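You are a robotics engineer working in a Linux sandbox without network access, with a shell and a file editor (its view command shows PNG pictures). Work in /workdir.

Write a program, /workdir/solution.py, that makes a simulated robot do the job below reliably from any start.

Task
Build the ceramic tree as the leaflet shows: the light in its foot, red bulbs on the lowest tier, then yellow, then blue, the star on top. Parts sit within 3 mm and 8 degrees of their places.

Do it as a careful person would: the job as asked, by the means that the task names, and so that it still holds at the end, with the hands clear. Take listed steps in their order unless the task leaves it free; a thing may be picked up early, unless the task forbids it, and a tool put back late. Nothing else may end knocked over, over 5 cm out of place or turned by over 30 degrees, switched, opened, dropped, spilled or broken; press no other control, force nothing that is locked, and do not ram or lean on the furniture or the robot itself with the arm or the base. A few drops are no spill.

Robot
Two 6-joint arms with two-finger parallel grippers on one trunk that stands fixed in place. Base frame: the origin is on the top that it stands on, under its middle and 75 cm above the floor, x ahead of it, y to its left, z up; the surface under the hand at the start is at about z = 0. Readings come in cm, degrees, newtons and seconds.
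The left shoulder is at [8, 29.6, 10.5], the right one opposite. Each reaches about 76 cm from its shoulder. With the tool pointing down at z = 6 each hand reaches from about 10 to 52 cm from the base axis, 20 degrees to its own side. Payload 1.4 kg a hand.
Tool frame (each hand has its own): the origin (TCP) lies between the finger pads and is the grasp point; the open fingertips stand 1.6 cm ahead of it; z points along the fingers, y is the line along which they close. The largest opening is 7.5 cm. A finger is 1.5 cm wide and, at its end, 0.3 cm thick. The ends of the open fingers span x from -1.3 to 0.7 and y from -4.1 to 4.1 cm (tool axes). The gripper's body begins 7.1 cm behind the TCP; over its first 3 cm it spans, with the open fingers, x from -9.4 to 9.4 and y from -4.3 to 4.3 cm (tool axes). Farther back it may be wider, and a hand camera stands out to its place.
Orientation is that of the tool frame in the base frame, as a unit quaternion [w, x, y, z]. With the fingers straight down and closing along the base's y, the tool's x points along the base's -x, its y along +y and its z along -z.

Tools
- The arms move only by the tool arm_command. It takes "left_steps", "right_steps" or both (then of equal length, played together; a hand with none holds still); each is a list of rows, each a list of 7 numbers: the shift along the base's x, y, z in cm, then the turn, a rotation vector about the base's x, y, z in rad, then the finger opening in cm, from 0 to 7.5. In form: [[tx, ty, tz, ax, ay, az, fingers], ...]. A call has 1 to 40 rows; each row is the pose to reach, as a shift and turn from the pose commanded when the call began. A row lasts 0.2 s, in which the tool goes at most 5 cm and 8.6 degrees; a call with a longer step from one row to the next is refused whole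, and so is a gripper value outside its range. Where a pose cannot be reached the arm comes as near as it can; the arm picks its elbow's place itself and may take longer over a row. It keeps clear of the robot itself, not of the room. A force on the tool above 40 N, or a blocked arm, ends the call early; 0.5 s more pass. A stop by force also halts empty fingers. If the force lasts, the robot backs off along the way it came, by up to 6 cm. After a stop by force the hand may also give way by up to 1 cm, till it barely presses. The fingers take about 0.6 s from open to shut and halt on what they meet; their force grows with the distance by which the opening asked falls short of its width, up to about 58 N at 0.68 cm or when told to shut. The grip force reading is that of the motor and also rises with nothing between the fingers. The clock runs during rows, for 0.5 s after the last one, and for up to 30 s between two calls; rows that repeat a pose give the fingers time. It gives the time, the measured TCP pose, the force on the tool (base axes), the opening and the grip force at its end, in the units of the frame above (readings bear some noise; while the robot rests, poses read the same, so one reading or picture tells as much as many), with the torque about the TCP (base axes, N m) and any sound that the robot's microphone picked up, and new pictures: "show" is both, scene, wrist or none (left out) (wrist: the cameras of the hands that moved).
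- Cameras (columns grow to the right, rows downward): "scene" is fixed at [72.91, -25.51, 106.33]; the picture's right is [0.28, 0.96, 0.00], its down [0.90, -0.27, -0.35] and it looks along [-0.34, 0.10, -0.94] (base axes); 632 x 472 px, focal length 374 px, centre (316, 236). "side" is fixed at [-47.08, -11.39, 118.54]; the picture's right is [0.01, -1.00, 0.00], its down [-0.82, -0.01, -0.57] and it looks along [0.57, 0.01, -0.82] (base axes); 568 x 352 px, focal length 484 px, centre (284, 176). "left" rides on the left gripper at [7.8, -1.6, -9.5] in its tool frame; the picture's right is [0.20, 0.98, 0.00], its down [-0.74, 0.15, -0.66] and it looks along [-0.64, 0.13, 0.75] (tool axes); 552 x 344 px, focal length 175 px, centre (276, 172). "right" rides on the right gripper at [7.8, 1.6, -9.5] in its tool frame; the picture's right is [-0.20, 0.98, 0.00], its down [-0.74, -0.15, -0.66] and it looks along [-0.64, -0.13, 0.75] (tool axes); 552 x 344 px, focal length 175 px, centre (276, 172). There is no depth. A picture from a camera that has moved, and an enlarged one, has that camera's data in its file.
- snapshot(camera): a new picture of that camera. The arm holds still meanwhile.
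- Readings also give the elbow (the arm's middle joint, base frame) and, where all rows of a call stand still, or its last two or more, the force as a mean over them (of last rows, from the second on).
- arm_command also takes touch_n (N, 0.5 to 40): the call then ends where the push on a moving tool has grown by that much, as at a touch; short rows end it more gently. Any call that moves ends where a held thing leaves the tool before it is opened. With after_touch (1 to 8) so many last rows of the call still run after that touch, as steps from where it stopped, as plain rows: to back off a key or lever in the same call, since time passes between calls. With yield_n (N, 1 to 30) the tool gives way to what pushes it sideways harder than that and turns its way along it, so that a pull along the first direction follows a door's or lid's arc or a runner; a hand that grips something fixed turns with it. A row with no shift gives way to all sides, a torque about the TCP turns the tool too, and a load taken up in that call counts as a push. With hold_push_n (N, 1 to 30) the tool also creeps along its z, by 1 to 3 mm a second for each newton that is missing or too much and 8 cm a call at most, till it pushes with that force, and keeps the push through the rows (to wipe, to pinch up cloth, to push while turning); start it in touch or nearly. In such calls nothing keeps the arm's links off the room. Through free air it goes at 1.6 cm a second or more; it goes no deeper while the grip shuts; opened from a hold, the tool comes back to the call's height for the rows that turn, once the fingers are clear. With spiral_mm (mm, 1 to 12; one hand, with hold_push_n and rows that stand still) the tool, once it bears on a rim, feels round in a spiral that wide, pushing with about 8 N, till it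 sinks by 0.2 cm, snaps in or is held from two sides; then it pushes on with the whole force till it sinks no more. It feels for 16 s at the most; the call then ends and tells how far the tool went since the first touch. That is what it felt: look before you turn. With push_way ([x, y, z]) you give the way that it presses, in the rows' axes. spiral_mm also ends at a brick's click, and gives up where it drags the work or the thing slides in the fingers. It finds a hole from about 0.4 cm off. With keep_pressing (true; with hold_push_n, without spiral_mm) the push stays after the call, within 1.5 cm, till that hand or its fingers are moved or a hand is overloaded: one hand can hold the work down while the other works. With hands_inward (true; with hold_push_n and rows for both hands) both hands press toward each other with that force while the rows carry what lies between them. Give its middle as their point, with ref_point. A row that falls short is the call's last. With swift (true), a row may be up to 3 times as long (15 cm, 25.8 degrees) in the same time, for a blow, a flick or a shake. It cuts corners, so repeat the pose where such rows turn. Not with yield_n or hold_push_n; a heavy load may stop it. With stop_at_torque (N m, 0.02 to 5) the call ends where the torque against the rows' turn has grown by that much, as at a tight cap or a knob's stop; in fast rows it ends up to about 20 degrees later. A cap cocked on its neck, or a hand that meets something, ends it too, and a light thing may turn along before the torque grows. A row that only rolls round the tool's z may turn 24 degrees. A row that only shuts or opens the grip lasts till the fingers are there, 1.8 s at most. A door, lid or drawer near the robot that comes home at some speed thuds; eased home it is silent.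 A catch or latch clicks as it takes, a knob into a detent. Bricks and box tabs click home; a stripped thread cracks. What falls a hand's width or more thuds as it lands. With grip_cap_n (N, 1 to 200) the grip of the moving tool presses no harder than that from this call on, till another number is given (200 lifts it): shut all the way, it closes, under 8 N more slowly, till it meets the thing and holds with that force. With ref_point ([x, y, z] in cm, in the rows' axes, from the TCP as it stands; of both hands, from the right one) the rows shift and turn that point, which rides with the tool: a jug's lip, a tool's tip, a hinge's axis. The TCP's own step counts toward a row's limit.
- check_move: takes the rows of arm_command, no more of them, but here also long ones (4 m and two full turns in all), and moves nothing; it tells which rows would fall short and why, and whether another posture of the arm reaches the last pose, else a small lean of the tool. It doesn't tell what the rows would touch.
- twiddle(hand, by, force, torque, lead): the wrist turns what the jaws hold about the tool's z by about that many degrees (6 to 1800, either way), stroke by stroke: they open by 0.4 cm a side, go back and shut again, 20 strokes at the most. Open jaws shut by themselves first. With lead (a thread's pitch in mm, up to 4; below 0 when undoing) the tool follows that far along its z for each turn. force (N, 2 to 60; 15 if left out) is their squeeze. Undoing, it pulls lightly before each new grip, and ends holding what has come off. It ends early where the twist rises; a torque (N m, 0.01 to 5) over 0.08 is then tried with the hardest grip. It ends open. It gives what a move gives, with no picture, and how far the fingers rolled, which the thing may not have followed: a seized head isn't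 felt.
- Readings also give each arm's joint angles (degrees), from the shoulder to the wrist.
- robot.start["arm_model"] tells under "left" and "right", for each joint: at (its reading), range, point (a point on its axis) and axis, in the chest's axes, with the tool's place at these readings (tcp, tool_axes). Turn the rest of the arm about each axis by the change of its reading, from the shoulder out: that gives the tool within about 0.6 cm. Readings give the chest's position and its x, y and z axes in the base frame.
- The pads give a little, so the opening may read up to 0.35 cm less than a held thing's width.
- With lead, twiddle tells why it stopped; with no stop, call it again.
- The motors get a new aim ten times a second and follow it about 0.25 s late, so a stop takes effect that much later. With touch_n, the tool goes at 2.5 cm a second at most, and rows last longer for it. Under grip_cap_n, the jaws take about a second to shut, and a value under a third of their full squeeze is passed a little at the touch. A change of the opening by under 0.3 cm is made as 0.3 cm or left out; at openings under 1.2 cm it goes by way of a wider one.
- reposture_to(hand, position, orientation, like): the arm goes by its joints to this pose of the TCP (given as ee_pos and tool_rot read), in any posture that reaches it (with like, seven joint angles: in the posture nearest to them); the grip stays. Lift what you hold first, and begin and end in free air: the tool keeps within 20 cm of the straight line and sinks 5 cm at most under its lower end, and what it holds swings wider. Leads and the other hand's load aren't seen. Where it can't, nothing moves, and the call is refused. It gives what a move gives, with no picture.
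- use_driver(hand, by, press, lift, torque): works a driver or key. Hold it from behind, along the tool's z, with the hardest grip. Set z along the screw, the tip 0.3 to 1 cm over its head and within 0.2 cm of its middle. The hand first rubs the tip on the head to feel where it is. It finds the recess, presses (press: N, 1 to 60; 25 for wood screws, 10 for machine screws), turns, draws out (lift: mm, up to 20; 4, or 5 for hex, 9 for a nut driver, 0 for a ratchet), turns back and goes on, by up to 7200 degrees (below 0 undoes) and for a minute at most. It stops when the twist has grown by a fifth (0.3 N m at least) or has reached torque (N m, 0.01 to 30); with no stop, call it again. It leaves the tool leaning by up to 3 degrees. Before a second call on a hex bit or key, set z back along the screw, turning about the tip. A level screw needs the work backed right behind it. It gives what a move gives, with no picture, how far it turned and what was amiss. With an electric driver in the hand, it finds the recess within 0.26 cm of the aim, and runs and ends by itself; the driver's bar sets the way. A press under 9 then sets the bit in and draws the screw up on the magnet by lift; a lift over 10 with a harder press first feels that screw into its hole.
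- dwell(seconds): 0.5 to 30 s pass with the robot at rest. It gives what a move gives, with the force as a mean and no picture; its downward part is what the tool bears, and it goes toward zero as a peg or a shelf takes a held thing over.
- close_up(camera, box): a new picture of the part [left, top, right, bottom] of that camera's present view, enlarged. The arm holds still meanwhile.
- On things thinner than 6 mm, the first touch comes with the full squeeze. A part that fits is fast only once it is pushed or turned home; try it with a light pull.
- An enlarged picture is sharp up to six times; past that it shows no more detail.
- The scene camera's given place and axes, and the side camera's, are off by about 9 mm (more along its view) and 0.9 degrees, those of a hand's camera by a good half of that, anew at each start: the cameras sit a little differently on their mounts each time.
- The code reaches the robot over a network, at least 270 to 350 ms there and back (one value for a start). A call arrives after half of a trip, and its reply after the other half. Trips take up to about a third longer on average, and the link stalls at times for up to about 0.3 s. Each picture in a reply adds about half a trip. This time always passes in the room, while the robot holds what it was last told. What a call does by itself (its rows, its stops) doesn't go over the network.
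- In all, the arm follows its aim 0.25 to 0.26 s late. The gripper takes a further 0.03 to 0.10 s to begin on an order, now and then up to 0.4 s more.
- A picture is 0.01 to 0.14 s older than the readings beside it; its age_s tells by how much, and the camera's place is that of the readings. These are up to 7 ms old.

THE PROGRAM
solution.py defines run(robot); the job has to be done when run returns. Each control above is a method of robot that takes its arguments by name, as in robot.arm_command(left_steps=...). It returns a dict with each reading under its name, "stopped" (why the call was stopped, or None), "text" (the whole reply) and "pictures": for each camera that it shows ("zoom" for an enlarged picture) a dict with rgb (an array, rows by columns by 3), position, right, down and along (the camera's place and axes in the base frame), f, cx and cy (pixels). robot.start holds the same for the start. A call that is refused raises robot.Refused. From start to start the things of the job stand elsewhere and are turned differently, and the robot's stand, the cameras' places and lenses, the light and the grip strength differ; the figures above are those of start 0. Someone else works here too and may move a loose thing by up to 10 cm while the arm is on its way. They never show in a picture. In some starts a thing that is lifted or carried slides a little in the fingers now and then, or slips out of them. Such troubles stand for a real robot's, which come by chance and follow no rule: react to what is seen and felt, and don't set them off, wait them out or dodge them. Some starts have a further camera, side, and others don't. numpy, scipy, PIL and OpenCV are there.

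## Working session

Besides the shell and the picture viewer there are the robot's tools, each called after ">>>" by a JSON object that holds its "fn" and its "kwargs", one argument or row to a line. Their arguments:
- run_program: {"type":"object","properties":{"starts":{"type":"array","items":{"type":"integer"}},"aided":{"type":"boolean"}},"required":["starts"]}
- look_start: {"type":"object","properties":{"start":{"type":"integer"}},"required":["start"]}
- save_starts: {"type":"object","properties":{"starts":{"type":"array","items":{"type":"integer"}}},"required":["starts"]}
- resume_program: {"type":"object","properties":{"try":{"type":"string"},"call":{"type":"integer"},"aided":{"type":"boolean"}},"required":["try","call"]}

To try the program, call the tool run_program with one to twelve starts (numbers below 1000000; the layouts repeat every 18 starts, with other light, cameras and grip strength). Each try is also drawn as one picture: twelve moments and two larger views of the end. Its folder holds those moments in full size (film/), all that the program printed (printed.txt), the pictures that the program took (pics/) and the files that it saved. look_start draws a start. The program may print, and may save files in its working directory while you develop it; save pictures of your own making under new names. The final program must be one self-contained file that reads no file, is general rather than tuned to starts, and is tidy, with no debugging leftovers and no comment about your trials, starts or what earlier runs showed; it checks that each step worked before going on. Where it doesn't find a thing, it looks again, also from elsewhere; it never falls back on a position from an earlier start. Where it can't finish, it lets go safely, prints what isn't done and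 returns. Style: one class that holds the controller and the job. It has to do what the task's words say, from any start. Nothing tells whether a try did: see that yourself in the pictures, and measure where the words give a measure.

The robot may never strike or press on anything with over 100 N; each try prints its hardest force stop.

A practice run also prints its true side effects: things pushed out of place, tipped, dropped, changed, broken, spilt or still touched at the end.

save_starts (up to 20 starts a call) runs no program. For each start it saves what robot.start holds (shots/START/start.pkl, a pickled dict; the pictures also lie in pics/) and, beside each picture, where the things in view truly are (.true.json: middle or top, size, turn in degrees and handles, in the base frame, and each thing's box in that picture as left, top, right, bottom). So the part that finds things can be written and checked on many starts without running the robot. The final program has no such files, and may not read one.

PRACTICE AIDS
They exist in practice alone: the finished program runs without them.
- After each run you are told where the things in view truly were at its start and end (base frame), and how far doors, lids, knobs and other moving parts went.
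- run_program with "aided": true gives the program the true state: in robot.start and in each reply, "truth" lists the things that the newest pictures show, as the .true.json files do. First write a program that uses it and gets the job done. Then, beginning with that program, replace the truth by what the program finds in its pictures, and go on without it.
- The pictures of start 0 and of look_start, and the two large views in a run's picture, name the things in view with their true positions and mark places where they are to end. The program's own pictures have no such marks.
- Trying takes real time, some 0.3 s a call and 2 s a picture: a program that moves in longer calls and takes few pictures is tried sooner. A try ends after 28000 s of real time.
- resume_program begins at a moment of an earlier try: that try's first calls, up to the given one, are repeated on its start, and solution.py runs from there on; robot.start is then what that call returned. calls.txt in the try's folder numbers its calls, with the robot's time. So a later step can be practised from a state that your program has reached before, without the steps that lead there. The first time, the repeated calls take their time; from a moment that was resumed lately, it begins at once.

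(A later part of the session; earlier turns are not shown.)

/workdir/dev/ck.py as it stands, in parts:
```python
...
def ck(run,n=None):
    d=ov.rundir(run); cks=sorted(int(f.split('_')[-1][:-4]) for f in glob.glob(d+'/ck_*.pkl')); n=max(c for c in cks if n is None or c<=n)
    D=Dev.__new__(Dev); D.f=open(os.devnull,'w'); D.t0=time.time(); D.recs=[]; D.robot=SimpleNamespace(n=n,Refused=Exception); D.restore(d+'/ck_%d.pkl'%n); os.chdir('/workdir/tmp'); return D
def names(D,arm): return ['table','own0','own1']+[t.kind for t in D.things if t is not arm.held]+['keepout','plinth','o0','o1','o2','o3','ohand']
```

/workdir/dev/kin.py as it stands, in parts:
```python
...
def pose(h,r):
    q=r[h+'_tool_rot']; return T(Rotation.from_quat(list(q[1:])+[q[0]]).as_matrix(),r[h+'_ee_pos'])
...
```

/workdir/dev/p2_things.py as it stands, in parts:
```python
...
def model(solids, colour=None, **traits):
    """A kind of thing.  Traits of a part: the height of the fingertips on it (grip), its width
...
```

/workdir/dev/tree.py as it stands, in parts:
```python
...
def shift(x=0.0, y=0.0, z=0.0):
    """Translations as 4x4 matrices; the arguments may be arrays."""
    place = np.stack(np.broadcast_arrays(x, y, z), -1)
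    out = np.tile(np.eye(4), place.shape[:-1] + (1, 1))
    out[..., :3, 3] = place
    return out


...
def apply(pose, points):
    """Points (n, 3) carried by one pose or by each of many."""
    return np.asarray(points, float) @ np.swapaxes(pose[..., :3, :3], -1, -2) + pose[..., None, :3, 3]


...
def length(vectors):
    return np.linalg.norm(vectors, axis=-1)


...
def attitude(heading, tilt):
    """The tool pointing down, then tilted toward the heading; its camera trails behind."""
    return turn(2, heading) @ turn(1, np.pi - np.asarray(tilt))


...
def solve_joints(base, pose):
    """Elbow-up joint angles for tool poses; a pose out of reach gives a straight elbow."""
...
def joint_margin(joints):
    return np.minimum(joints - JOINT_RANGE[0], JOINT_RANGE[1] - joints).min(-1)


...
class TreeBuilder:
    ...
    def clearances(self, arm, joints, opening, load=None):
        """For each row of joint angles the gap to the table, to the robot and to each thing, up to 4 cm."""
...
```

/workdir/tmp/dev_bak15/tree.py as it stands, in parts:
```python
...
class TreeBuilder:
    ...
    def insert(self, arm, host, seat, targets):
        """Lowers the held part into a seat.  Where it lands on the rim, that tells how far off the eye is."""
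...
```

```bash
cd /workdir; cat dev/p7_plan.py dev/p8_hands.py
```

```text
    # ------------------------------------------------------------ planning

    @staticmethod
    def turns_for(pose, period):
        """The turns about its own axis at which a part at a pose can be gripped."""
        return np.arange(0, 2 * np.pi - DEG, period or (np.pi if pose[2, 2] < 0.5 else TURNS[1]))

    def grips(self, part, poses, gape, focus):
        """The cost of having the hand on a part at some poses, by arm, tilt and pose."""
        tools = grasp(part, poses, TILTS.reshape(-1, *(poses.ndim - 2) * [1]))
        return np.array([self.strain(arm, tools, part.width + gape, focus, part.depth + 3) for arm in self.arms])

    def stations(self, part, host, poses, seat=None):
        """Poses at one place where a part may be put; at each it may be turned in all the ways that look alike."""
        final = seat is not None
        turns = TURNS[::6] if final and part.period else self.turns_for(poses[0], part.period)
        seats = poses[:, None] @ turn(2, turns)
        places = self.world(host) @ seats
        focus = places[0, 0, :3, 3] + Z * (part.depth + 0.3) if host and part.radius < 2.5 else None
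        costs = np.max([self.grips(part, places @ turn(2, key * part.period), part.parting if final else GAPE, focus)
                        .min(-1) for key in range(part.keys if final else 1)], 0)
        end_on = 3 * np.exp(-(TILTS / DEG + 39) ** 2 / 18 ** 2) * (part.pegged and host is not None)
        return [SimpleNamespace(host=host, seats=seats[k], seat=seat, focus=focus, costs=costs[..., k] + end_on,
                                onward=0.0 if final else np.inf) for k in range(len(poses))]

    def seatings(self, arm, station):
        """The cost of each way in which the part can be turned at a station, held as it is."""
        part = arm.held.model
        poses = shift(z=0.4) @ self.world(station.host) @ station.seats @ inverse(arm.held.pose)
        return self.strain(arm, poses, part.width + part.parting, station.focus, part.depth + 1.5)

    def free_spots(self, radius, moving):
        """Bare places of the table among those where things have stood, with the room around each."""
        spots = GROUND[self.on_table(GROUND, radius + 2)]
        edges = ConvexHull(self.places).equations
        spots = spots[(spots[:, :2] @ edges[:, :2].T + edges[:, 2]).max(1) < 2]
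        obstacles = [(self.world(thing), thing.solids) for thing in self.things if thing is not moving]
        obstacles += [(np.eye(4), STAND)] + [(arm.frames[0], LIMBS[0]) for arm in self.arms]
        room = np.min([gaps(spots[:, None], np.zeros(1), *pair, radius + 6) for pair in obstacles], 0) - radius
        return spots[room > 1.5, :2], room[room > 1.5]

    def unhandiness(self, spots):
        """For each arm how ill some spots suit it to work at: too near, too far or too close to the stand."""
        reach = np.array([length(spots - arm.base[:2, 3]) for arm in self.arms])
        return ((reach - 35) / 5.5) ** 2 + (np.maximum(28 - length(spots), 0) / 4) ** 2

    def stops(self, thing):
        """Places where a part may wait to be taken in another way or by the other hand."""
        part, board, stops = thing.model, self.one('board'), []
        rests = part.rests[part.rests[:, 2, 2] < 0.5] if part.pegged else part.rests
        if board and part.pegged:
            others = np.array([self.world(other)[:3, 3] for other in self.things if other not in (thing, board)])
            for hole in shift(*board.model.holes[::2].T, BOARD_TOP - part.depth):
                if length(others - (board.pose @ hole)[:3, 3]).min() > 3:
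                    stops += self.stations(part, board, hole[None])
        if len(rests):
            spots, room = self.free_spots(max(part.radius, 3.0), thing)
            costs = np.array([(1, 0), (0, 1), (1, 1)]) @ self.unhandiness(spots) - room
            for k in np.unique(np.argsort(costs)[:, :2]):
                stops += self.stations(part, None, shift(*spots[k]) @ rests)
        return stops

    def first_grips(self, thing):
        """The cost of taking a part where it is, by arm and tilt; past failures shuffle the choice."""
        pose, part = self.world(thing), thing.model
        costs = self.grips(part, pose @ turn(2, self.turns_for(pose, part.period)), GAPE, self.top_of(thing)).min(-1)
        return costs + thing.failures * (1 + 2 * self.dice.random(costs.shape))

    def legs(self, thing, stations):
        """For each station the cheapest way of bringing a part there."""
        if thing.parent in self.arms:
            ways = [(self.seatings(thing.parent, station).min(), thing.parent, None) for station in stations]
        else:
            totals = self.first_grips(thing) + [station.costs for station in stations]
            best = [np.unravel_index(total.argmin(), total.shape) for total in totals]
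            ways = [(total.min(), self.arms[arm], TILTS[tilt]) for total, (arm, tilt) in zip(totals, best)]
        return [SimpleNamespace(thing=thing, station=station, cost=cost + station.onward, arm=arm, tilt=tilt)
                for station, (cost, arm, tilt) in zip(stations, ways)]

    def plan(self, things, goals):
        """The first leg of the cheapest way from one of some parts to one of some stations, or None.

        A part that has failed to go in as it is held is put down first.
        """
        direct = cheapest(leg for thing in things for leg in self.legs(thing, goals))
        stuck = things[0].parent in self.arms and things[0].failures > 1
        if direct and direct.cost < 2 * LEG and not stuck:
            return direct
        stops = self.stops(things[0])
        for _ in range(3):
            ahead = np.min([station.costs + station.onward for station in goals + stops], 0)
            for stop in stops:
                stop.onward = LEG + (stop.costs + ahead).min()
        relayed = cheapest(leg for thing in things for leg in self.legs(thing, stops)) if stops else None
        return relayed if relayed and stuck else cheapest((direct, relayed))

    # ------------------------------------------------------------ picking and placing

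    def steer(self, arm, move, goal, look, tolerance):
        """Moves to the pose that goal() gives and corrects by sight till the tool is there."""
        for attempt in range(7):
            move(arm, goal())
            if not look():
                raise RuntimeError(f'the {arm.name} hand has lost sight of its work')
            miss = goal()[:3, 3] - arm.pose[:3, 3]
            if length(miss[:2]) < tolerance + 0.02 * attempt and abs(miss[2]) < 0.12 + tolerance + 0.04 * attempt:
                return
        raise RuntimeError(f'the {arm.name} arm does not come to its aim')

    def pick(self, arm, thing, tilt):
        """Takes a part, lifts it and sees how it sits in the fingers."""
        part, opening = thing.model, min(7.5, thing.model.width + GAPE)

        def look():
            return self.look(arm, [thing], self.outline_points(thing), 1.2)

        for attempt in range(3):
            pose = self.world(thing)
            turns = self.turns_for(pose, part.period)
            poses = grasp(part, pose @ turn(2, turns), tilt)
            cost = self.strain(arm, poses, opening, self.top_of(thing), 3)
            cost += 0.3 * Rotation.from_matrix((inverse(arm.pose) @ poses)[:, :3, :3]).magnitude()
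            if not np.isfinite(cost.min()):
                raise RuntimeError(f'the {thing.kind} cannot be gripped that way')
            self.nudge(thing, turns[cost.argmin()] * np.eye(6)[2])
            above = self.highest(arm, poses[cost.argmin()], 6)
            if attempt and length(twist_of(inverse(arm.pose) @ above) * (8, 8, 8, 1, 1, 1)) < 2.5:
                break
            self.travel(arm, above, opening)
            if not self.look(arm, [thing]) and not look():
                self.lose(thing)
                self.look(arm, [])
                raise RuntimeError(f'the {thing.kind} is not where it was')
        clear = self.top_of(thing)[2] - above[2, 3] + 7.4
        for move, height, tolerance in ((self.slide, clear, 0.3), (self.alight, 0.0, 0.13)):
            self.steer(arm, move, lambda: self.highest(arm, grasp(part, self.world(thing), tilt), height), look,
                       tolerance)
        self.grip(arm, part.force)
        if not -0.5 < arm.width - part.width < 0.2 + 0.1 * part.width:
            self.release(arm, opening)
            raise RuntimeError(f'the fingers have missed the {thing.kind}')
        self.take_over(arm, thing)
        self.lift(arm, 6)
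        look()

    def haul(self, thing):
        """Drags a tier that stands too far for a grip toward an arm, pressing on its flat top with shut fingers."""
        arm = min(self.arms, key=lambda arm: length(thing.pose[:3, 3] - arm.base[:3, 3]))
        way = (thing.pose[:3, 3] - arm.base[:3, 3]) * (1, 1, 0)
        way /= length(way)
        attitudes = attitude(np.arctan2(way[1], way[0]), TILTS[TILTS > 0]) @ shift(-FINGER[0, 1], 0, -FINGER[0, 0])

        def touch():
            return shift(*thing.pose[:3, 3] + Z * thing.model.shoulder[1] - way * (thing.model.shoulder[0] - 0.8))

        cost = self.strain(arm, shift(z=0.6) @ touch() @ attitudes, 0.6, rise=3)
        if not np.isfinite(cost.min()):
            raise LookupError(f'the {thing.kind} is out of reach')
        held = attitudes[cost.argmin()]
        self.travel(arm, shift(z=3) @ touch() @ held, 0.6)
        self.look(arm, [thing])
        self.steer(arm, self.slide, lambda: shift(z=1) @ touch() @ held, lambda: self.look(arm, [thing]), 0.25)
        pressed = shift(z=-PRESS) @ touch() @ held
        start = self.line(arm, pressed, 0.6)
        drag = solve_joints(arm.base, shift(*np.outer(-way, np.linspace(0, HAUL, 20))) @ pressed)
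        before = arm.pose[:3, 3]
        self.follow(arm, np.vstack([start, drag]), free=False)
        moved = (arm.pose[:3, 3] - before) * (1, 1, 0)
        self.lift(arm, 4)
        self.lose(thing)
        self.look(arm, [])

    def put(self, arm, station):
        """Brings the held part to a station, lets it go there and makes sure that it sits."""
        thing, part, host = arm.held, arm.held.model, station.host
        keyed, error = part.keys > 1 and station.seat is not None, np.zeros(3)
        for attempt in range(8 if keyed else 5):
            if keyed or not attempt:
                seat = self.approach(arm, station, not attempt)
            height = self.lower(arm, host, seat, error)
            if height < 0.2 + (0.22 if part.pegged else 0.1) * part.depth + 0.03 * attempt:
                break
            self.lift(arm, 1.2)
            self.loosen(thing, slack(part, 2, 0.04))
            error = np.r_[self.dice.normal(size=2) * 0.05 * (attempt // part.keys), 0]
            if keyed:
                self.nudge(thing, part.period * np.eye(6)[2])
            elif part.pegged and height > part.depth - 0.4:
                ray = self.world(thing)[:3, 3] - self.world(arm.camera)[:3, 3]
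                error[:2] += np.clip(0.7 * ray[:2] / ray[2] * (part.depth - 0.07 - height), -0.17, 0.17)
        else:
            raise RuntimeError(f'the {thing.kind} does not go into its place')
        self.hand_over(thing, host, seat)
        self.release(arm, part.width + part.parting)
        self.lift(arm, part.height - part.grip + 2)
        self.confirm(arm, thing, seat)
        thing.seat = station.seat

    def approach(self, arm, station, first):
        """Brings the held part over a station, turned the handiest way; gives its seat there."""
        thing, part, host = arm.held, arm.held.model, station.host
        depth = part.depth if host else 0.0
        cost = self.seatings(arm, station)
        if not np.isfinite(cost.min()):
            raise RuntimeError(f'the {thing.kind} cannot be put down as it is held')
        seat = station.seats[cost.argmin()]
        if host and first and part.radius > 2.5:
            self.look_past(arm, host, shift(z=depth + 4) @ self.world(host) @ seat @ inverse(thing.pose))
        self.travel(arm, self.highest(arm, self.world(host) @ seat @ inverse(thing.pose), depth + 4))
        if host:
            self.behold(arm, self.work(thing, host), self.work_points(thing, host, seat))
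        return seat

    def look_past(self, arm, host, pose):
        """Sees the host from a place beside a pose over it, where the wide part in the hand doesn't hide it."""
        camera, part = arm.camera, arm.held.model
        offsets = np.concatenate([turn(2, TURNS[::2])[:, :3, 0] * (part.radius + room) for room in (2, 5, 9)])
        dips = np.array([0, 20])[:, None] * DEG
        poses = shift(*offsets.T) @ pose @ turn(1, dips)
        marks = apply(inverse(poses @ camera.pose), self.outline_points(host)[::5])
        hand = [(self.relation(camera, body)[0], body.solids) for body in (arm, arm.held)]
        free = cast(np.zeros(3), marks.reshape(-1, 3), hand)[0].reshape(marks.shape[:-1]) > length(marks)
        shown = free & in_frame(camera.picture, project(camera.picture, marks), 15)
        cost = self.strain(arm, poses, part.width) + 0.3 * length(offsets) + 8 * dips - 20 * shown.mean(-1)
        if np.isfinite(cost.min()):
            self.travel(arm, poses.reshape(-1, 4, 4)[cost.argmin()])
            self.behold(arm, [host, arm.held], np.vstack([self.outline_points(host), self.outline_points(arm.held)]))

    def behold(self, arm, targets, points):
        """Makes sure of the held part and of its host, which is sought anew if it has gone."""
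        if self.look(arm, targets, points, 3) or self.look(arm, targets):
            return
        if len(targets) > 1 and self.look(arm, targets[1:]):
            self.refind(targets[0])
        raise RuntimeError(f'the {arm.name} hand does not see its work')

    @staticmethod
    def work(thing, host):
        """What has to show while a part is steered; a wide one hides its host."""
        return [host, thing] if host and thing.model.radius < 2.5 else [thing]

    def work_points(self, thing, host, seat):
        """What a picture has to hold while a part is steered to a seat."""
        around = apply(self.world(host) @ seat, [(x, y, thing.model.depth) for x in (-3, 3) for y in (-3, 3)])
        return np.vstack([self.outline_points(thing), around])

    def lower(self, arm, host, seat, error):
        """Steers the held part over a seat, allowing for an error of the eye, and lowers it.

        Gives the height above the seat at which it has come to a stand.
        """
        thing = arm.held
        depth = thing.model.depth if host else 0.0

        def look():
            return self.look(arm, self.work(thing, host), self.work_points(thing, host, seat), 1.2) or host is None

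        def height():
            return self.world(thing)[2, 3] - (self.world(host) @ seat)[2, 3]

        def hover():
            return shift(*Z * (depth + 0.45) - error) @ self.world(host) @ seat @ inverse(thing.pose)

        self.steer(arm, self.alight if host else self.slide, hover, look, 0.07 if host else 0.5)
        self.probe(thing, host, seat, 'aligned')
        self.slide(arm, shift(z=-height() - 0.2) @ arm.pose, 0.3, free=False)
        self.probe(thing, host, seat, 'down')
        return height()

    def confirm(self, arm, thing, seat):
        """Sees that a part just let go of sits where it should."""
        if not self.look(arm, [thing], self.outline_points(thing), 2) and not self.inspect(thing):
            self.lose(thing)
            raise RuntimeError(f'the {thing.kind} has not stayed in its place')
        self.probe(thing, thing.parent, seat, 'released')
        offset = twist_of(inverse(thing.pose) @ seat)
        if length(offset[:2]) > 7 * DEG or length(offset[3:]) > (0.4 if thing.parent else 1.0):
            raise RuntimeError(f'the {thing.kind} does not sit right')
        self.pin(thing, seat)
```

```bash
cd /workdir; cat dev/p9_job.py; cat dev/harness.py; grep -n "GRIPS\|haul\|FAIL\|Error" runs/020_start5/dbg.txt runs/020_start6/dbg.txt
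```

```text
    # ------------------------------------------------------------ the job

    def refind(self, thing):
        """Seeks a host that is not where it was; a bare one is forgotten and found like any other part."""
        root = self.root(thing)
        if not any(guest.seat is not None for guest in self.guests(root)):
            return self.lose(root)
        for double in [other for other in self.things if other.kind == root.kind and other is not root]:
            self.forget(double)
        self.loosen(root, self.resting_spread(root, 4.0, 30))
        for arm in self.arms:
            self.park(arm)
        for view in self.close_ups(thing, 2.5):
            self.locate(view, thing)
        self.inspect(thing)

    def close_ups(self, thing, zoom):
        """Enlarged pictures of a thing from the fixed cameras."""
        for camera in self.cameras:
            if camera.parent is None:
                middle = project(camera.picture, apply(inverse(camera.pose), [self.top_of(thing)]))[0]
                yield self.shoot(camera, middle, zoom)

    def empty_seats(self, kind, host_kind):
        host = self.one(host_kind)
        taken = [guest.seat for guest in self.guests(host) if guest.kind == kind] if host else []
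        return [seat for seat in range(len(MODELS[host_kind].seats[kind])) if seat not in taken]

    def undone(self):
        return [step for step in STEPS if self.empty_seats(*step)]

    def next_leg(self, kind, host):
        held = [arm.held for arm in self.arms if arm.held]
        goals = [goal for seat in self.empty_seats(kind, host.kind)
                 for goal in self.stations(MODELS[kind], host, host.model.seats[kind][[seat]], seat)]
        return self.plan(held or self.loose(kind), goals)

    def advance(self, kind, host_kind):
        """Carries one part one leg of its way toward a seat of this step."""
        host = self.one(host_kind)
        for arm in self.arms:
            if arm.held and arm.held.kind != kind:
                return self.set_aside(arm)
        if host is None or not self.loose(kind):
            return self.search(kind if host else host_kind)
        leg = self.resiting(host) or self.next_leg(kind, host)
        if leg is None:
            self.look_anew(kind)
            raise LookupError(f'no {kind} can be brought to its place')
        leg.thing.failures += 1
        if leg.arm.held is None:
            self.pick(leg.arm, leg.thing, leg.tilt)
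        self.put(leg.arm, leg.station)
        leg.thing.failures -= 1

    def look_anew(self, kind):
        """Forgets the loose parts of a kind and looks at their places from close by, in case they were misread."""
        for thing in [thing for thing in self.loose(kind) if thing.parent not in self.arms]:
            point = self.top_of(thing)
            arm = self.visit(point, (20, 26, 34))
            self.lose(thing)
            if arm:
                self.look(arm, [], [point], 3 + 2 * thing.model.radius)

    def resiting(self, foot):
        """The leg that takes a bare foot from an unhandy place to one where the hands get all around the tree."""
        if foot.parent or self.guests(foot) or foot.failures > 1 or any(arm.held for arm in self.arms):
            return None
        if self.unhandiness(foot.pose[:2, 3]).min() < LEG:
            return None
        stops = self.stops(foot)
        for stop in stops:
            unhandiness = self.unhandiness(stop.seats[0, :2, 3]).min()
            stop.onward = unhandiness if unhandiness < LEG / 2 else np.inf
        return cheapest(self.legs(foot, stops))

    def recover(self):
        """Gets the hands free of whatever they are near, after a step that went wrong."""
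        for arm in self.arms:
            if self.has_lost(arm):
                self.lose(arm.held)
                self.release(arm, 3.0)
            if self.clearances(arm, arm.joints[None], arm.width, arm.held).min() < 2:
                self.lift(arm, 4)

    def audit(self):
        """Looks the finished tree over; a bulb or the star that is gone from it has to be put in again."""
        pegs = [(thing, thing.sightings) for thing in self.things if thing.model.pegged and thing.seat is not None]
        for arm in self.arms:
            self.park(arm)
        for view in self.close_ups(self.one('medium tier'), 4):
            self.study(view)
        for thing, sightings in pegs:
            if thing.sightings == sightings and not self.inspect(thing):
                self.lose(thing)

    def attempt(self, step, *arguments):
        """Runs a step; gives the trouble that has cut it short, or None."""
        try:
            step(*arguments)
        except (RuntimeError, LookupError, ValueError, self.robot.Refused) as trouble:
            print(f'Trouble: {trouble}.')
            return trouble
        return None

    def work_through(self):
        """Does the steps that are left, recovering from mishaps as long as there is some progress."""
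        mishaps = 0
        while self.undone() and mishaps < 14:
            seated = sum(thing.seat is not None for thing in self.things)
            trouble = self.attempt(self.advance, *self.undone()[0])
            if trouble:
                self.attempt(self.recover)
            mishaps += 5 if isinstance(trouble, LookupError) else 1
            mishaps *= sum(thing.seat is not None for thing in self.things) <= seated

    def set_aside(self, arm):
        """Puts what a hand still holds in a free place."""
        stops = self.stops(arm.held)
        costs = [self.seatings(arm, stop).min() for stop in stops]
        if not np.isfinite(costs).any():
            raise LookupError(f'there is no place for the {arm.held.kind}')
        self.put(arm, stops[np.argmin(costs)])

    def set_down(self, arm):
        """Lowers what a hand still holds straight down till it touches, and lets it go there."""
        drop = self.outline_points(arm.held)[:, 2].min() + 0.3
        self.attempt(lambda: self.follow(arm, self.line(arm, shift(z=-drop) @ arm.pose, 0.5), False, touch_n=8))
        self.lose(arm.held)
        self.release(arm, arm.width + GAPE)
        self.lift(arm, 5)

    def build(self):
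        """The whole job; it ends with the hands empty and clear, and tells what is left undone."""
        self.attempt(self.explore)
        self.work_through()
        if not self.undone():
            self.attempt(self.audit)
            self.work_through()
        for arm in self.arms:
            for way in (self.set_aside, self.set_down):
                if arm.held:
                    self.attempt(way, arm)
            self.attempt(self.park, arm)
        for kind, host_kind in self.undone():
            print(f'Not done: {len(self.empty_seats(kind, host_kind))} x {kind} on the {host_kind}.')
        if not self.undone():
            print('The tree is built.')


def run(robot):
    TreeBuilder(robot).build()
"""dev wrapper: logging, records of fits, checkpoints"""
import io,contextlib,sys,time,pickle,os,traceback,importlib.util
import numpy as np
np.set_printoptions(precision=2,suppress=True,linewidth=200)
import tree
from tree import *
class Proxy:
    def __init__(s,robot,log): s.robot=robot; s.start=robot.start; s.Refused=robot.Refused; s.n=0; s.npic=0; s.log=log; s.last=None; s.truth=None; s.t=0; s.clock=0; s.cap=1300; s.lastmove=None
    def __getattr__(s,name):
        f=getattr(s.robot,name)
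        def call(**k):
            if s.n>s.cap: raise SystemError('dev cap')
            t=time.time(); r=f(**k); s.t+=time.time()-t; s.n+=1; s.last=r
            if 'truth' in r: s.truth=r['truth']
            if 'clock' in r: s.clock=r['clock']
            if name=='arm_command':
                s.lastmove=r
                for l in r['text'].split('\n'):
                    if not l.startswith(('clock','left_','right_','chest','left joints','right joints')) and l.strip(): s.log('   TEXT',l[:200])
            return r
        return call
class Dev(TreeBuilder):
    verbose=1
    def __init__(s,robot):
        s.f=open('dbg.txt','w',buffering=1); s.t0=time.time(); s.recs=[]; s.moves=[]; s.real=robot
        s.robot=Proxy(robot,s.log); super().__init__(s.robot)
    def log(s,*a): print('%4d %5.0f'%(s.robot.n,time.time()-s.t0),*a,file=s.f)
    def shoot(s,camera,*a,**k):
        v=super().shoot(camera,*a,**k); v.n=s.robot.n; v.fits=[]
        s.recs.append(dict(n=v.n,cam=camera.name,pic={k:v for k,v in v.picture.items() if k!='rgb'},fits=v.fits,eye=s.world(camera),
            state=[(t.kind,s.world(t)) for t in s.things],arms=[(a.reading.copy(),a.errors.copy(),a.width) for a in s.arms],truth=s.robot.last.get('truth')))
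        return v
    def settle(s,view,body,sights,pose,*a):
        keep={}; fo=tree.fit_outline
        def spy(*a): keep['fit']=fo(*a); return keep['fit']
        tree.fit_outline=spy
        try: r=super().settle(view,body,sights,pose,*a)
        finally: tree.fit_outline=fo
        fit=keep['fit']; kind=getattr(body,'kind','hand')
        if fit is not None and hasattr(view,'fits'):
            ch=twist_of(inverse(sights.expected)@fit.pose); chi=ch@np.linalg.solve(sights.spread,ch)
            view.fits.append((kind,body.slot,fit.pose,r,fit.share,chi,fit.count,fit.information,sights.expected,getattr(body.parent,'name',getattr(body.parent,'kind',None))))
        return r
    def study(s,view,targets=()):
        before=list(s.things); t=time.time(); r=super().study(view,targets)
        short=lambda k:k.replace(' bulb','').replace(' tier','')
        s.log('  pic',view.camera.name,'f%d'%view.picture['f'],' '.join('%s%s:%.2f/%.0f'%('' if f[3] else '!',short(f[0]),f[4],f[5]) for f in view.fits),'%.1fs'%(time.time()-t),
              *['+%s%s'%(short(x.kind),x.pose[:3,3].round(1)) for x in s.things if not any(x is y for y in before)],*['-%s%s'%(short(x.kind),x.pose[:3,3].round(1)) for x in before if not any(x is y for y in s.things)])
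        return r
    def follow(s,arm,path,free=True,**k):
        goal=tool_pose(arm.base,path[-1]); d=goal[:3,3]-arm.pose[:3,3]; caller=sys._getframe(1).f_code.co_name
        super().follow(arm,path,free,**k)
        if caller!='route': s.log('  '+caller,d,'miss',arm.pose[:3,3]-goal[:3,3],'F',np.array(s.robot.lastmove[arm.name+'_contact_force']).round(0),'w',arm.width)
    def route(s,arm,goal,opening=None):
        t=time.time(); super().route(arm,goal,opening); s.log('  route',arm.name,arm.pose[:3,3].round(1),(arm.joints/DEG).round(0),'miss',arm.pose[:3,3]-tool_pose(arm.base,goal)[:3,3])
    def grip(s,arm,force):
        super().grip(arm,force); s.log('  grip ->',arm.width,s.robot.lastmove[arm.name+'_grip_force'])
    def release(s,arm,opening):
        p=arm.pose[:3,3].copy(); super().release(arm,opening); s.log('  release ->',arm.width,arm.pose[:3,3]-p)
    def advance(s,*a):
        s.checkpoint()
        try: super().advance(*a)
        finally: s.close(False)
    def attempt(s,step,*a):
        with contextlib.redirect_stdout(io.StringIO()): t=super().attempt(step,*a)
        if t: s.log('MISHAP',step.__name__,type(t).__name__,t,*(traceback.format_exception(t)[-3:] if isinstance(t,(IndexError,KeyError,ValueError)) else ()))
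        return t
    def plan(s,things,goals):
        t=time.time(); p=super().plan(things,goals)
        if p is None: return None
        st=p.station
        s.log('PLAN',p.thing.kind,s.world(p.thing)[:3,3].round(1),p.arm.name,'tilt %.0f cost %.1f'%(99 if p.tilt is None else p.tilt/DEG,p.cost),'->',getattr(st.host,'kind','table'),st.seat,(s.world(st.host)@st.seats[0])[:3,3].round(1),'%.1fs'%(time.time()-t))
        return p
    def resiting(s,foot):
        p=super().resiting(foot)
        if p: s.log('PLAN foot',foot.pose[:3,3].round(1),p.arm.name,'tilt %.0f cost %.1f'%(p.tilt/DEG,p.cost),'-> table',p.station.seats[0,:3,3])
        return p
    def probe(s,thing,host,seat,tag):
        rel,_,S=s.relation(host,thing); off=s.world(thing)[:3,3]-(s.world(host)@seat)[:3,3]; rel=inverse(seat)@rel
        s.log('  REL',tag,off,'tilt',rel[:2,2]/DEG,'yaw %.1f'%(yaw_of(rel)/DEG),'sd',np.sqrt(np.diag(S))[3:],'host',s.world(host)[:3,3],'ht %.1f'%(np.arccos(min(1,s.world(host)[2,2]))/DEG))
    def search(s,*k): s.log('SEARCH',k[0] if len(k)==1 else [x for x in set(k) if len(s.loose(x))!=k.count(x)]); super().search(*k)
    def audit(s): s.checkpoint(); s.log('AUDIT'); super().audit()
    def dump(s):
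        for t in s.things:
            W=s.world(t); s.log('   ',t.kind,W[:3,3],'yaw %.0f tilt %.1f'%(yaw_of(W)/DEG,np.arccos(min(1,W[2,2]))/DEG),'seen',t.sightings,'sd',np.sqrt(np.diag(s.relation(None,t)[2]))[2:5]*(57,1,1))
        for a in s.arms: s.log('   ',a.name,a.errors[:6]/DEG,'sd',np.sqrt(np.diag(s.spread))[a.slot:a.slot+6]/DEG,'base',a.errors[12:]*(57,57,57,1,1,1),'cam',twist_of(inverse(a.camera.given)@a.camera.pose)*(57,57,57,1,1,1))
    def checkpoint(s):
        pickle.dump({k:getattr(s,k) for k in s.__dict__ if k not in('f','t0','recs','moves','real','robot')},open('ck_%d.pkl'%s.robot.n,'wb'))
    def restore(s,path):
        s.__dict__.update(pickle.load(open(path,'rb'))); s.robot.n=int(path.split('_')[-1][:-4])
        for t in s.things: t.model=MODELS[t.kind]; t.solids=t.model.solids
    def close(s,end=True):
        if end: s.dump(); s.log('END robot time %.0f clock %.0f'%(s.robot.t,s.robot.clock))
        pickle.dump(s.recs,open('recs.pkl','wb'))
def session(robot,body,ck=None):
    D=Dev(robot)
    try:
        if ck: D.restore(ck)
        body(D)
    except Exception: D.log(traceback.format_exc()); print('EXC',traceback.format_exc().split('\n')[-2])
    finally: D.close()
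runs/020_start5/dbg.txt:29:  34    53 GRIPS large tier [inf inf]
runs/020_start5/dbg.txt:30:  34    53 MISHAP haul LookupError the large tier is out of reach
runs/020_start5/dbg.txt:31:  34    53 GRIPS medium tier [inf inf]
runs/020_start5/dbg.txt:32:  34    53 MISHAP haul LookupError the medium tier is out of reach
runs/020_start6/dbg.txt:31:  36    59 GRIPS large tier [inf inf]
runs/020_start6/dbg.txt:32:  36    59 MISHAP haul LookupError the large tier is out of reach
runs/020_start6/dbg.txt:33:  36    59 GRIPS medium tier [2.43  inf]
```

```bash
cd /workdir; cat dev/ck.py dev/stub.sh dev/final.sh dev/build.sh dev/ed.py; ls runs/020_start5 runs/020_start6 | head -40
```

```text
import sys; sys.path[:0]=['/workdir/dev','/workdir']
from harness import *
import ov,glob
def ck(run,n=None):
    d=ov.rundir(run); cks=sorted(int(f.split('_')[-1][:-4]) for f in glob.glob(d+'/ck_*.pkl')); n=max(c for c in cks if n is None or c<=n)
    D=Dev.__new__(Dev); D.f=open(os.devnull,'w'); D.t0=time.time(); D.recs=[]; D.robot=SimpleNamespace(n=n,Refused=Exception); D.restore(d+'/ck_%d.pkl'%n); os.chdir('/workdir/tmp'); return D
def names(D,arm): return ['table','own0','own1']+[t.kind for t in D.things if t is not arm.held]+['keepout','plinth','o0','o1','o2','o3','ohand']
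#!/bin/bash
cd /workdir && bash dev/build.sh && cat > solution.py <<F
import sys; sys.path.insert(0,'/workdir/dev')
from harness import *
def run(robot): session(robot,lambda D:D.build())
F
#!/bin/bash
cd /workdir && bash dev/build.sh && grep -v "self.probe(" dev/tree.py > solution.py && python3 -m py_compile solution.py && wc -l solution.py
#!/bin/bash
cd /workdir/dev && cat p[1-9]_*.py > tree.py && python3 -m py_compile tree.py
import glob
def sub(a,b,n=1):
    fs=[f for f in sorted(glob.glob('/workdir/dev/p[1-9]_*.py')) if a in open(f).read()]
    c=sum(open(f).read().count(a) for f in fs)
    if c!=n: print('FAILED',c,a[:90]); return
    for f in fs:
        s=open(f).read(); open(f,'w').write(s.replace(a,b))
def cut(a,z,b):
    """replace from the start of a up to the start of z"""
    fs=[f for f in sorted(glob.glob('/workdir/dev/p[1-9]_*.py')) if a in open(f).read()]
    if len(fs)!=1: print('FAILED',len(fs),a[:90]); return
    s=open(fs[0]).read(); i=s.index(a); j=len(s) if z is None else s.index(z,i+1); open(fs[0],'w').write(s[:i]+b+s[j:])
runs/020_start5:
calls.txt
ck_34.pkl
dbg.txt
film
film.png
pics
printed.txt
recs.pkl
solution.py

runs/020_start6:
calls.txt
ck_36.pkl
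dbg.txt
film
film.png
pics
printed.txt
recs.pkl
solution.py
```

```bash
cd /workdir; export OMP_NUM_THREADS=1 OPENBLAS_NUM_THREADS=1; cat > tmp/h1.py <<'E'
import sys; sys.path.insert(0,'/workdir/dev')
from ck import *
for run in ('20:5','20:6'):
    D=ck(run)
    for k in ('large tier','medium tier'):
        thing=D.one(k)
        arm = min(D.arms, key=lambda arm: length(thing.pose[:3, 3] - arm.base[:3, 3]))
        way = (thing.pose[:3, 3] - arm.base[:3, 3]) * (1, 1, 0); dist=length(way); way/=dist
        print(run,k,arm.name,thing.pose[:3,3],'D %.1f'%dist, 'err',arm.errors[:6]/DEG)
        T=TILTS[TILTS>30*DEG]
        att = attitude(np.arctan2(way[1], way[0]), T) @ shift(-FINGER[0, 1], 0, -FINGER[0, 0])
        touch=shift(*thing.pose[:3, 3] + Z * thing.model.shoulder[1] - way * (thing.model.shoulder[0] - 0.8))
        for rise in (0.6,3.6):
            P=shift(z=rise)@touch@att
            J=solve_joints(arm.base,P); R=J-arm.errors[:6]
            gap=D.clearances(arm,J,0.6); nm=names(D,arm)
            for t,r,g,p in zip(T,R,gap.T,P):
                print('  rise',rise,'tilt %.0f'%(t/DEG),(r/DEG).round(0),'margin %.1f'%(joint_margin(r)/DEG),'gap %.2f %s'%(g.min(),nm[g.argmin()]),'lens %.1f'%apply(p,[arm.camera.pose[:3,3]])[0,2])
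E
python3 tmp/h1.py
```

```text
20:5 large tier right [ 79.47 -15.89  -0.  ] D 74.5 err [-0.52  1.1   0.42  1.96 -0.36  0.88]
  rise 0.6 tilt 38 [12. 73. 13. 54.  0. -1.] margin -1.2 gap 2.52 table lens 8.8
  rise 0.6 tilt 45 [12. 73. 13. 45.  0. -1.] margin -1.2 gap 1.47 blue bulb lens 7.1
  rise 0.6 tilt 52 [12. 75. 13. 37.  0. -1.] margin -1.2 gap 1.11 large tier lens 5.4
  rise 0.6 tilt 60 [12. 68. 31. 18.  0. -1.] margin 16.5 gap 0.65 large tier lens 3.7
  rise 0.6 tilt 68 [12. 59. 54. -3.  0. -1.] margin 39.2 gap -0.63 table lens 2.0
  rise 0.6 tilt 75 [ 12.  57.  66. -20.   0.  -1.] margin 51.2 gap -2.31 table lens 0.4
  rise 0.6 tilt 82 [ 12.  57.  73. -35.   0.  -1.] margin 52.7 gap -3.90 table lens -1.1
  rise 0.6 tilt 90 [ 12.  59.  77. -49.   0.  -1.] margin 38.8 gap -5.39 table lens -2.6
  rise 3.6 tilt 38 [12. 70. 13. 56.  0. -1.] margin -1.2 gap 4.00 own0 lens 11.8
  rise 3.6 tilt 45 [12. 70. 13. 48.  0. -1.] margin -1.2 gap 2.94 blue bulb lens 10.1
  rise 3.6 tilt 52 [12. 72. 13. 40.  0. -1.] margin -1.2 gap 2.20 blue bulb lens 8.4
  rise 3.6 tilt 60 [12. 73. 13. 31.  0. -1.] margin -1.2 gap 2.29 large tier lens 6.7
  rise 3.6 tilt 68 [12. 58. 49.  2.  0. -1.] margin 34.9 gap 2.32 large tier lens 5.0
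  rise 3.6 tilt 75 [ 12.  54.  63. -15.   0.  -1.] margin 48.8 gap 0.69 table lens 3.4
  rise 3.6 tilt 82 [ 12.  54.  72. -31.   0.  -1.] margin 57.1 gap -0.90 table lens 1.9
  rise 3.6 tilt 90 [ 12.  55.  77. -45.   0.  -1.] margin 42.9 gap -2.39 table lens 0.4
20:5 medium tier left [80.5  11.13  0.  ] D 77.0 err [ 0.14  0.52 -0.27  0.98 -0.69 -1.21]
  rise 0.6 tilt 38 [-14.  74.  14.  54.   1.   1.] margin -0.5 gap 1.41 table lens 9.1
  rise 0.6 tilt 45 [-14.  75.  14.  45.   1.   1.] margin -0.5 gap 0.31 blue bulb lens 7.4
  rise 0.6 tilt 52 [-14.  76.  14.  36.   1.   1.] margin -0.5 gap 0.61 foot lens 5.7
  rise 0.6 tilt 60 [-14.  78.  14.  27.   1.   1.] margin -0.5 gap -0.44 foot lens 3.9
  rise 0.6 tilt 68 [-14.  81.  14.  17.   1.   1.] margin -0.5 gap -0.59 foot lens 2.2
  rise 0.6 tilt 75 [-14.  69.  45.  -9.   1.   1.] margin 30.5 gap -2.27 table lens 0.4
  rise 0.6 tilt 82 [-14.  67.  56. -26.   1.   1.] margin 41.5 gap -3.95 table lens -1.2
  rise 0.6 tilt 90 [-14.  68.  62. -40.   1.   1.] margin 47.0 gap -5.54 table lens -2.7
  rise 3.6 tilt 38 [-14.  72.  14.  56.   1.   1.] margin -0.5 gap 2.05 leaflet lens 12.1
  rise 3.6 tilt 45 [-14.  72.  14.  48.   1.   1.] margin -0.5 gap 1.80 blue bulb lens 10.4
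  rise 3.6 tilt 52 [-14.  74.  14.  39.   1.   1.] margin -0.5 gap 1.65 foot lens 8.7
  rise 3.6 tilt 60 [-14.  75.  14.  30.   1.   1.] margin -0.5 gap 1.27 foot lens 6.9
  rise 3.6 tilt 68 [-14.  77.  14.  20.   1.   1.] margin -0.5 gap 1.14 foot lens 5.2
  rise 3.6 tilt 75 [-14.  67.  41.  -4.   1.   1.] margin 26.7 gap 0.14 foot lens 3.4
  rise 3.6 tilt 82 [-14.  64.  54. -21.   1.   1.] margin 40.0 gap -0.95 table lens 1.8
  rise 3.6 tilt 90 [-14.  64.  61. -36.   1.   1.] margin 46.8 gap -2.54 table lens 0.3
20:6 large tier right [78.65 -9.32  0.  ] D 75.2 err [ 0.72  0.51  0.27  3.86  0.74 -0.26]
  rise 0.6 tilt 38 [15. 73. 13. 52. -1.  0.] margin -1.0 gap 2.34 table lens 9.5
  rise 0.6 tilt 45 [15. 74. 13. 43. -1.  0.] margin -1.0 gap 1.49 light lens 7.8
  rise 0.6 tilt 52 [15. 75. 13. 35. -1.  0.] margin -1.0 gap 0.09 light lens 6.0
  rise 0.6 tilt 60 [15. 77. 13. 25. -1.  0.] margin -1.0 gap -0.50 light lens 4.2
  rise 0.6 tilt 68 [15. 62. 49. -3. -1.  0.] margin 34.7 gap -1.13 light lens 2.5
  rise 0.6 tilt 75 [ 15.  59.  62. -20.  -1.   0.] margin 47.8 gap -1.99 table lens 0.7
  rise 0.6 tilt 82 [ 15.  59.  70. -36.  -1.   0.] margin 52.5 gap -3.70 table lens -0.9
  rise 0.6 tilt 90 [ 15.  61.  75. -49.  -1.   0.] margin 38.6 gap -5.29 table lens -2.5
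  rise 3.6 tilt 38 [15. 71. 13. 54. -1.  0.] margin -1.0 gap 4.00 own0 lens 12.5
  rise 3.6 tilt 45 [15. 71. 13. 46. -1.  0.] margin -1.0 gap 3.91 light lens 10.8
  rise 3.6 tilt 52 [15. 72. 13. 38. -1.  0.] margin -1.0 gap 2.68 light lens 9.0
  rise 3.6 tilt 60 [15. 74. 13. 29. -1.  0.] margin -1.0 gap 2.08 light lens 7.2
  rise 3.6 tilt 68 [15. 61. 44.  3. -1.  0.] margin 29.8 gap 0.69 light lens 5.5
  rise 3.6 tilt 75 [ 15.  57.  60. -15.  -1.   0.] margin 45.2 gap -0.39 light lens 3.7
  rise 3.6 tilt 82 [ 15.  56.  69. -31.  -1.   0.] margin 54.4 gap -0.70 table lens 2.1
  rise 3.6 tilt 90 [ 15.  57.  74. -45.  -1.   0.] margin 42.6 gap -2.29 table lens 0.5
20:6 medium tier left [67.77 13.39 -0.  ] D 63.6 err [0.35 0.8  0.88 3.32 1.67 0.05]
  rise 0.6 tilt 38 [-16.  60.  33.  45.  -1.  -0.] margin 18.4 gap 0.32 medium tier lens 8.8
  rise 0.6 tilt 45 [-16.  48.  59.  23.  -1.  -0.] margin 44.4 gap 0.41 medium tier lens 7.1
  rise 0.6 tilt 52 [-16.  42.  75.   6.  -1.  -0.] margin 60.0 gap 0.51 medium tier lens 5.5
  rise 0.6 tilt 60 [-16.  39.  86.  -9.  -1.  -0.] margin 71.9 gap 0.63 medium tier lens 3.8
  rise 0.6 tilt 68 [-16.  37.  96. -25.  -1.  -0.] margin 63.4 gap -0.52 table lens 2.1
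  rise 0.6 tilt 75 [-16.  38. 103. -40.  -2.  -0.] margin 48.3 gap -2.19 table lens 0.5
  rise 0.6 tilt 82 [-16.  40. 108. -55.  -2.  -0.] margin 33.4 gap -3.79 table lens -1.0
  rise 0.6 tilt 90 [-16.  44. 111. -69.  -2.  -0.] margin 19.0 gap -5.29 table lens -2.5
  rise 3.6 tilt 38 [-16.  67.  13.  58.  -1.  -0.] margin -1.6 gap 2.22 medium tier lens 11.8
  rise 3.6 tilt 45 [-16.  48.  52.  30.  -1.  -0.] margin 37.9 gap 2.34 medium tier lens 10.1
  rise 3.6 tilt 52 [-16.  41.  70.  12.  -1.  -0.] margin 55.5 gap 2.34 medium tier lens 8.5
  rise 3.6 tilt 60 [-16.  36.  83.  -4.  -1.  -0.] margin 68.5 gap 2.33 medium tier lens 6.8
  rise 3.6 tilt 68 [-16.  34.  93. -19.  -1.  -0.] margin 66.9 gap 2.32 medium tier lens 5.1
  rise 3.6 tilt 75 [-16.  34. 101. -34.  -2.  -0.] margin 53.8 gap 0.81 table lens 3.5
  rise 3.6 tilt 82 [-16.  35. 107. -49.  -2.  -0.] margin 38.8 gap -0.79 table lens 2.0
  rise 3.6 tilt 90 [-16.  39. 111. -64.  -2.  -0.] margin 24.2 gap -2.29 table lens 0.5
```

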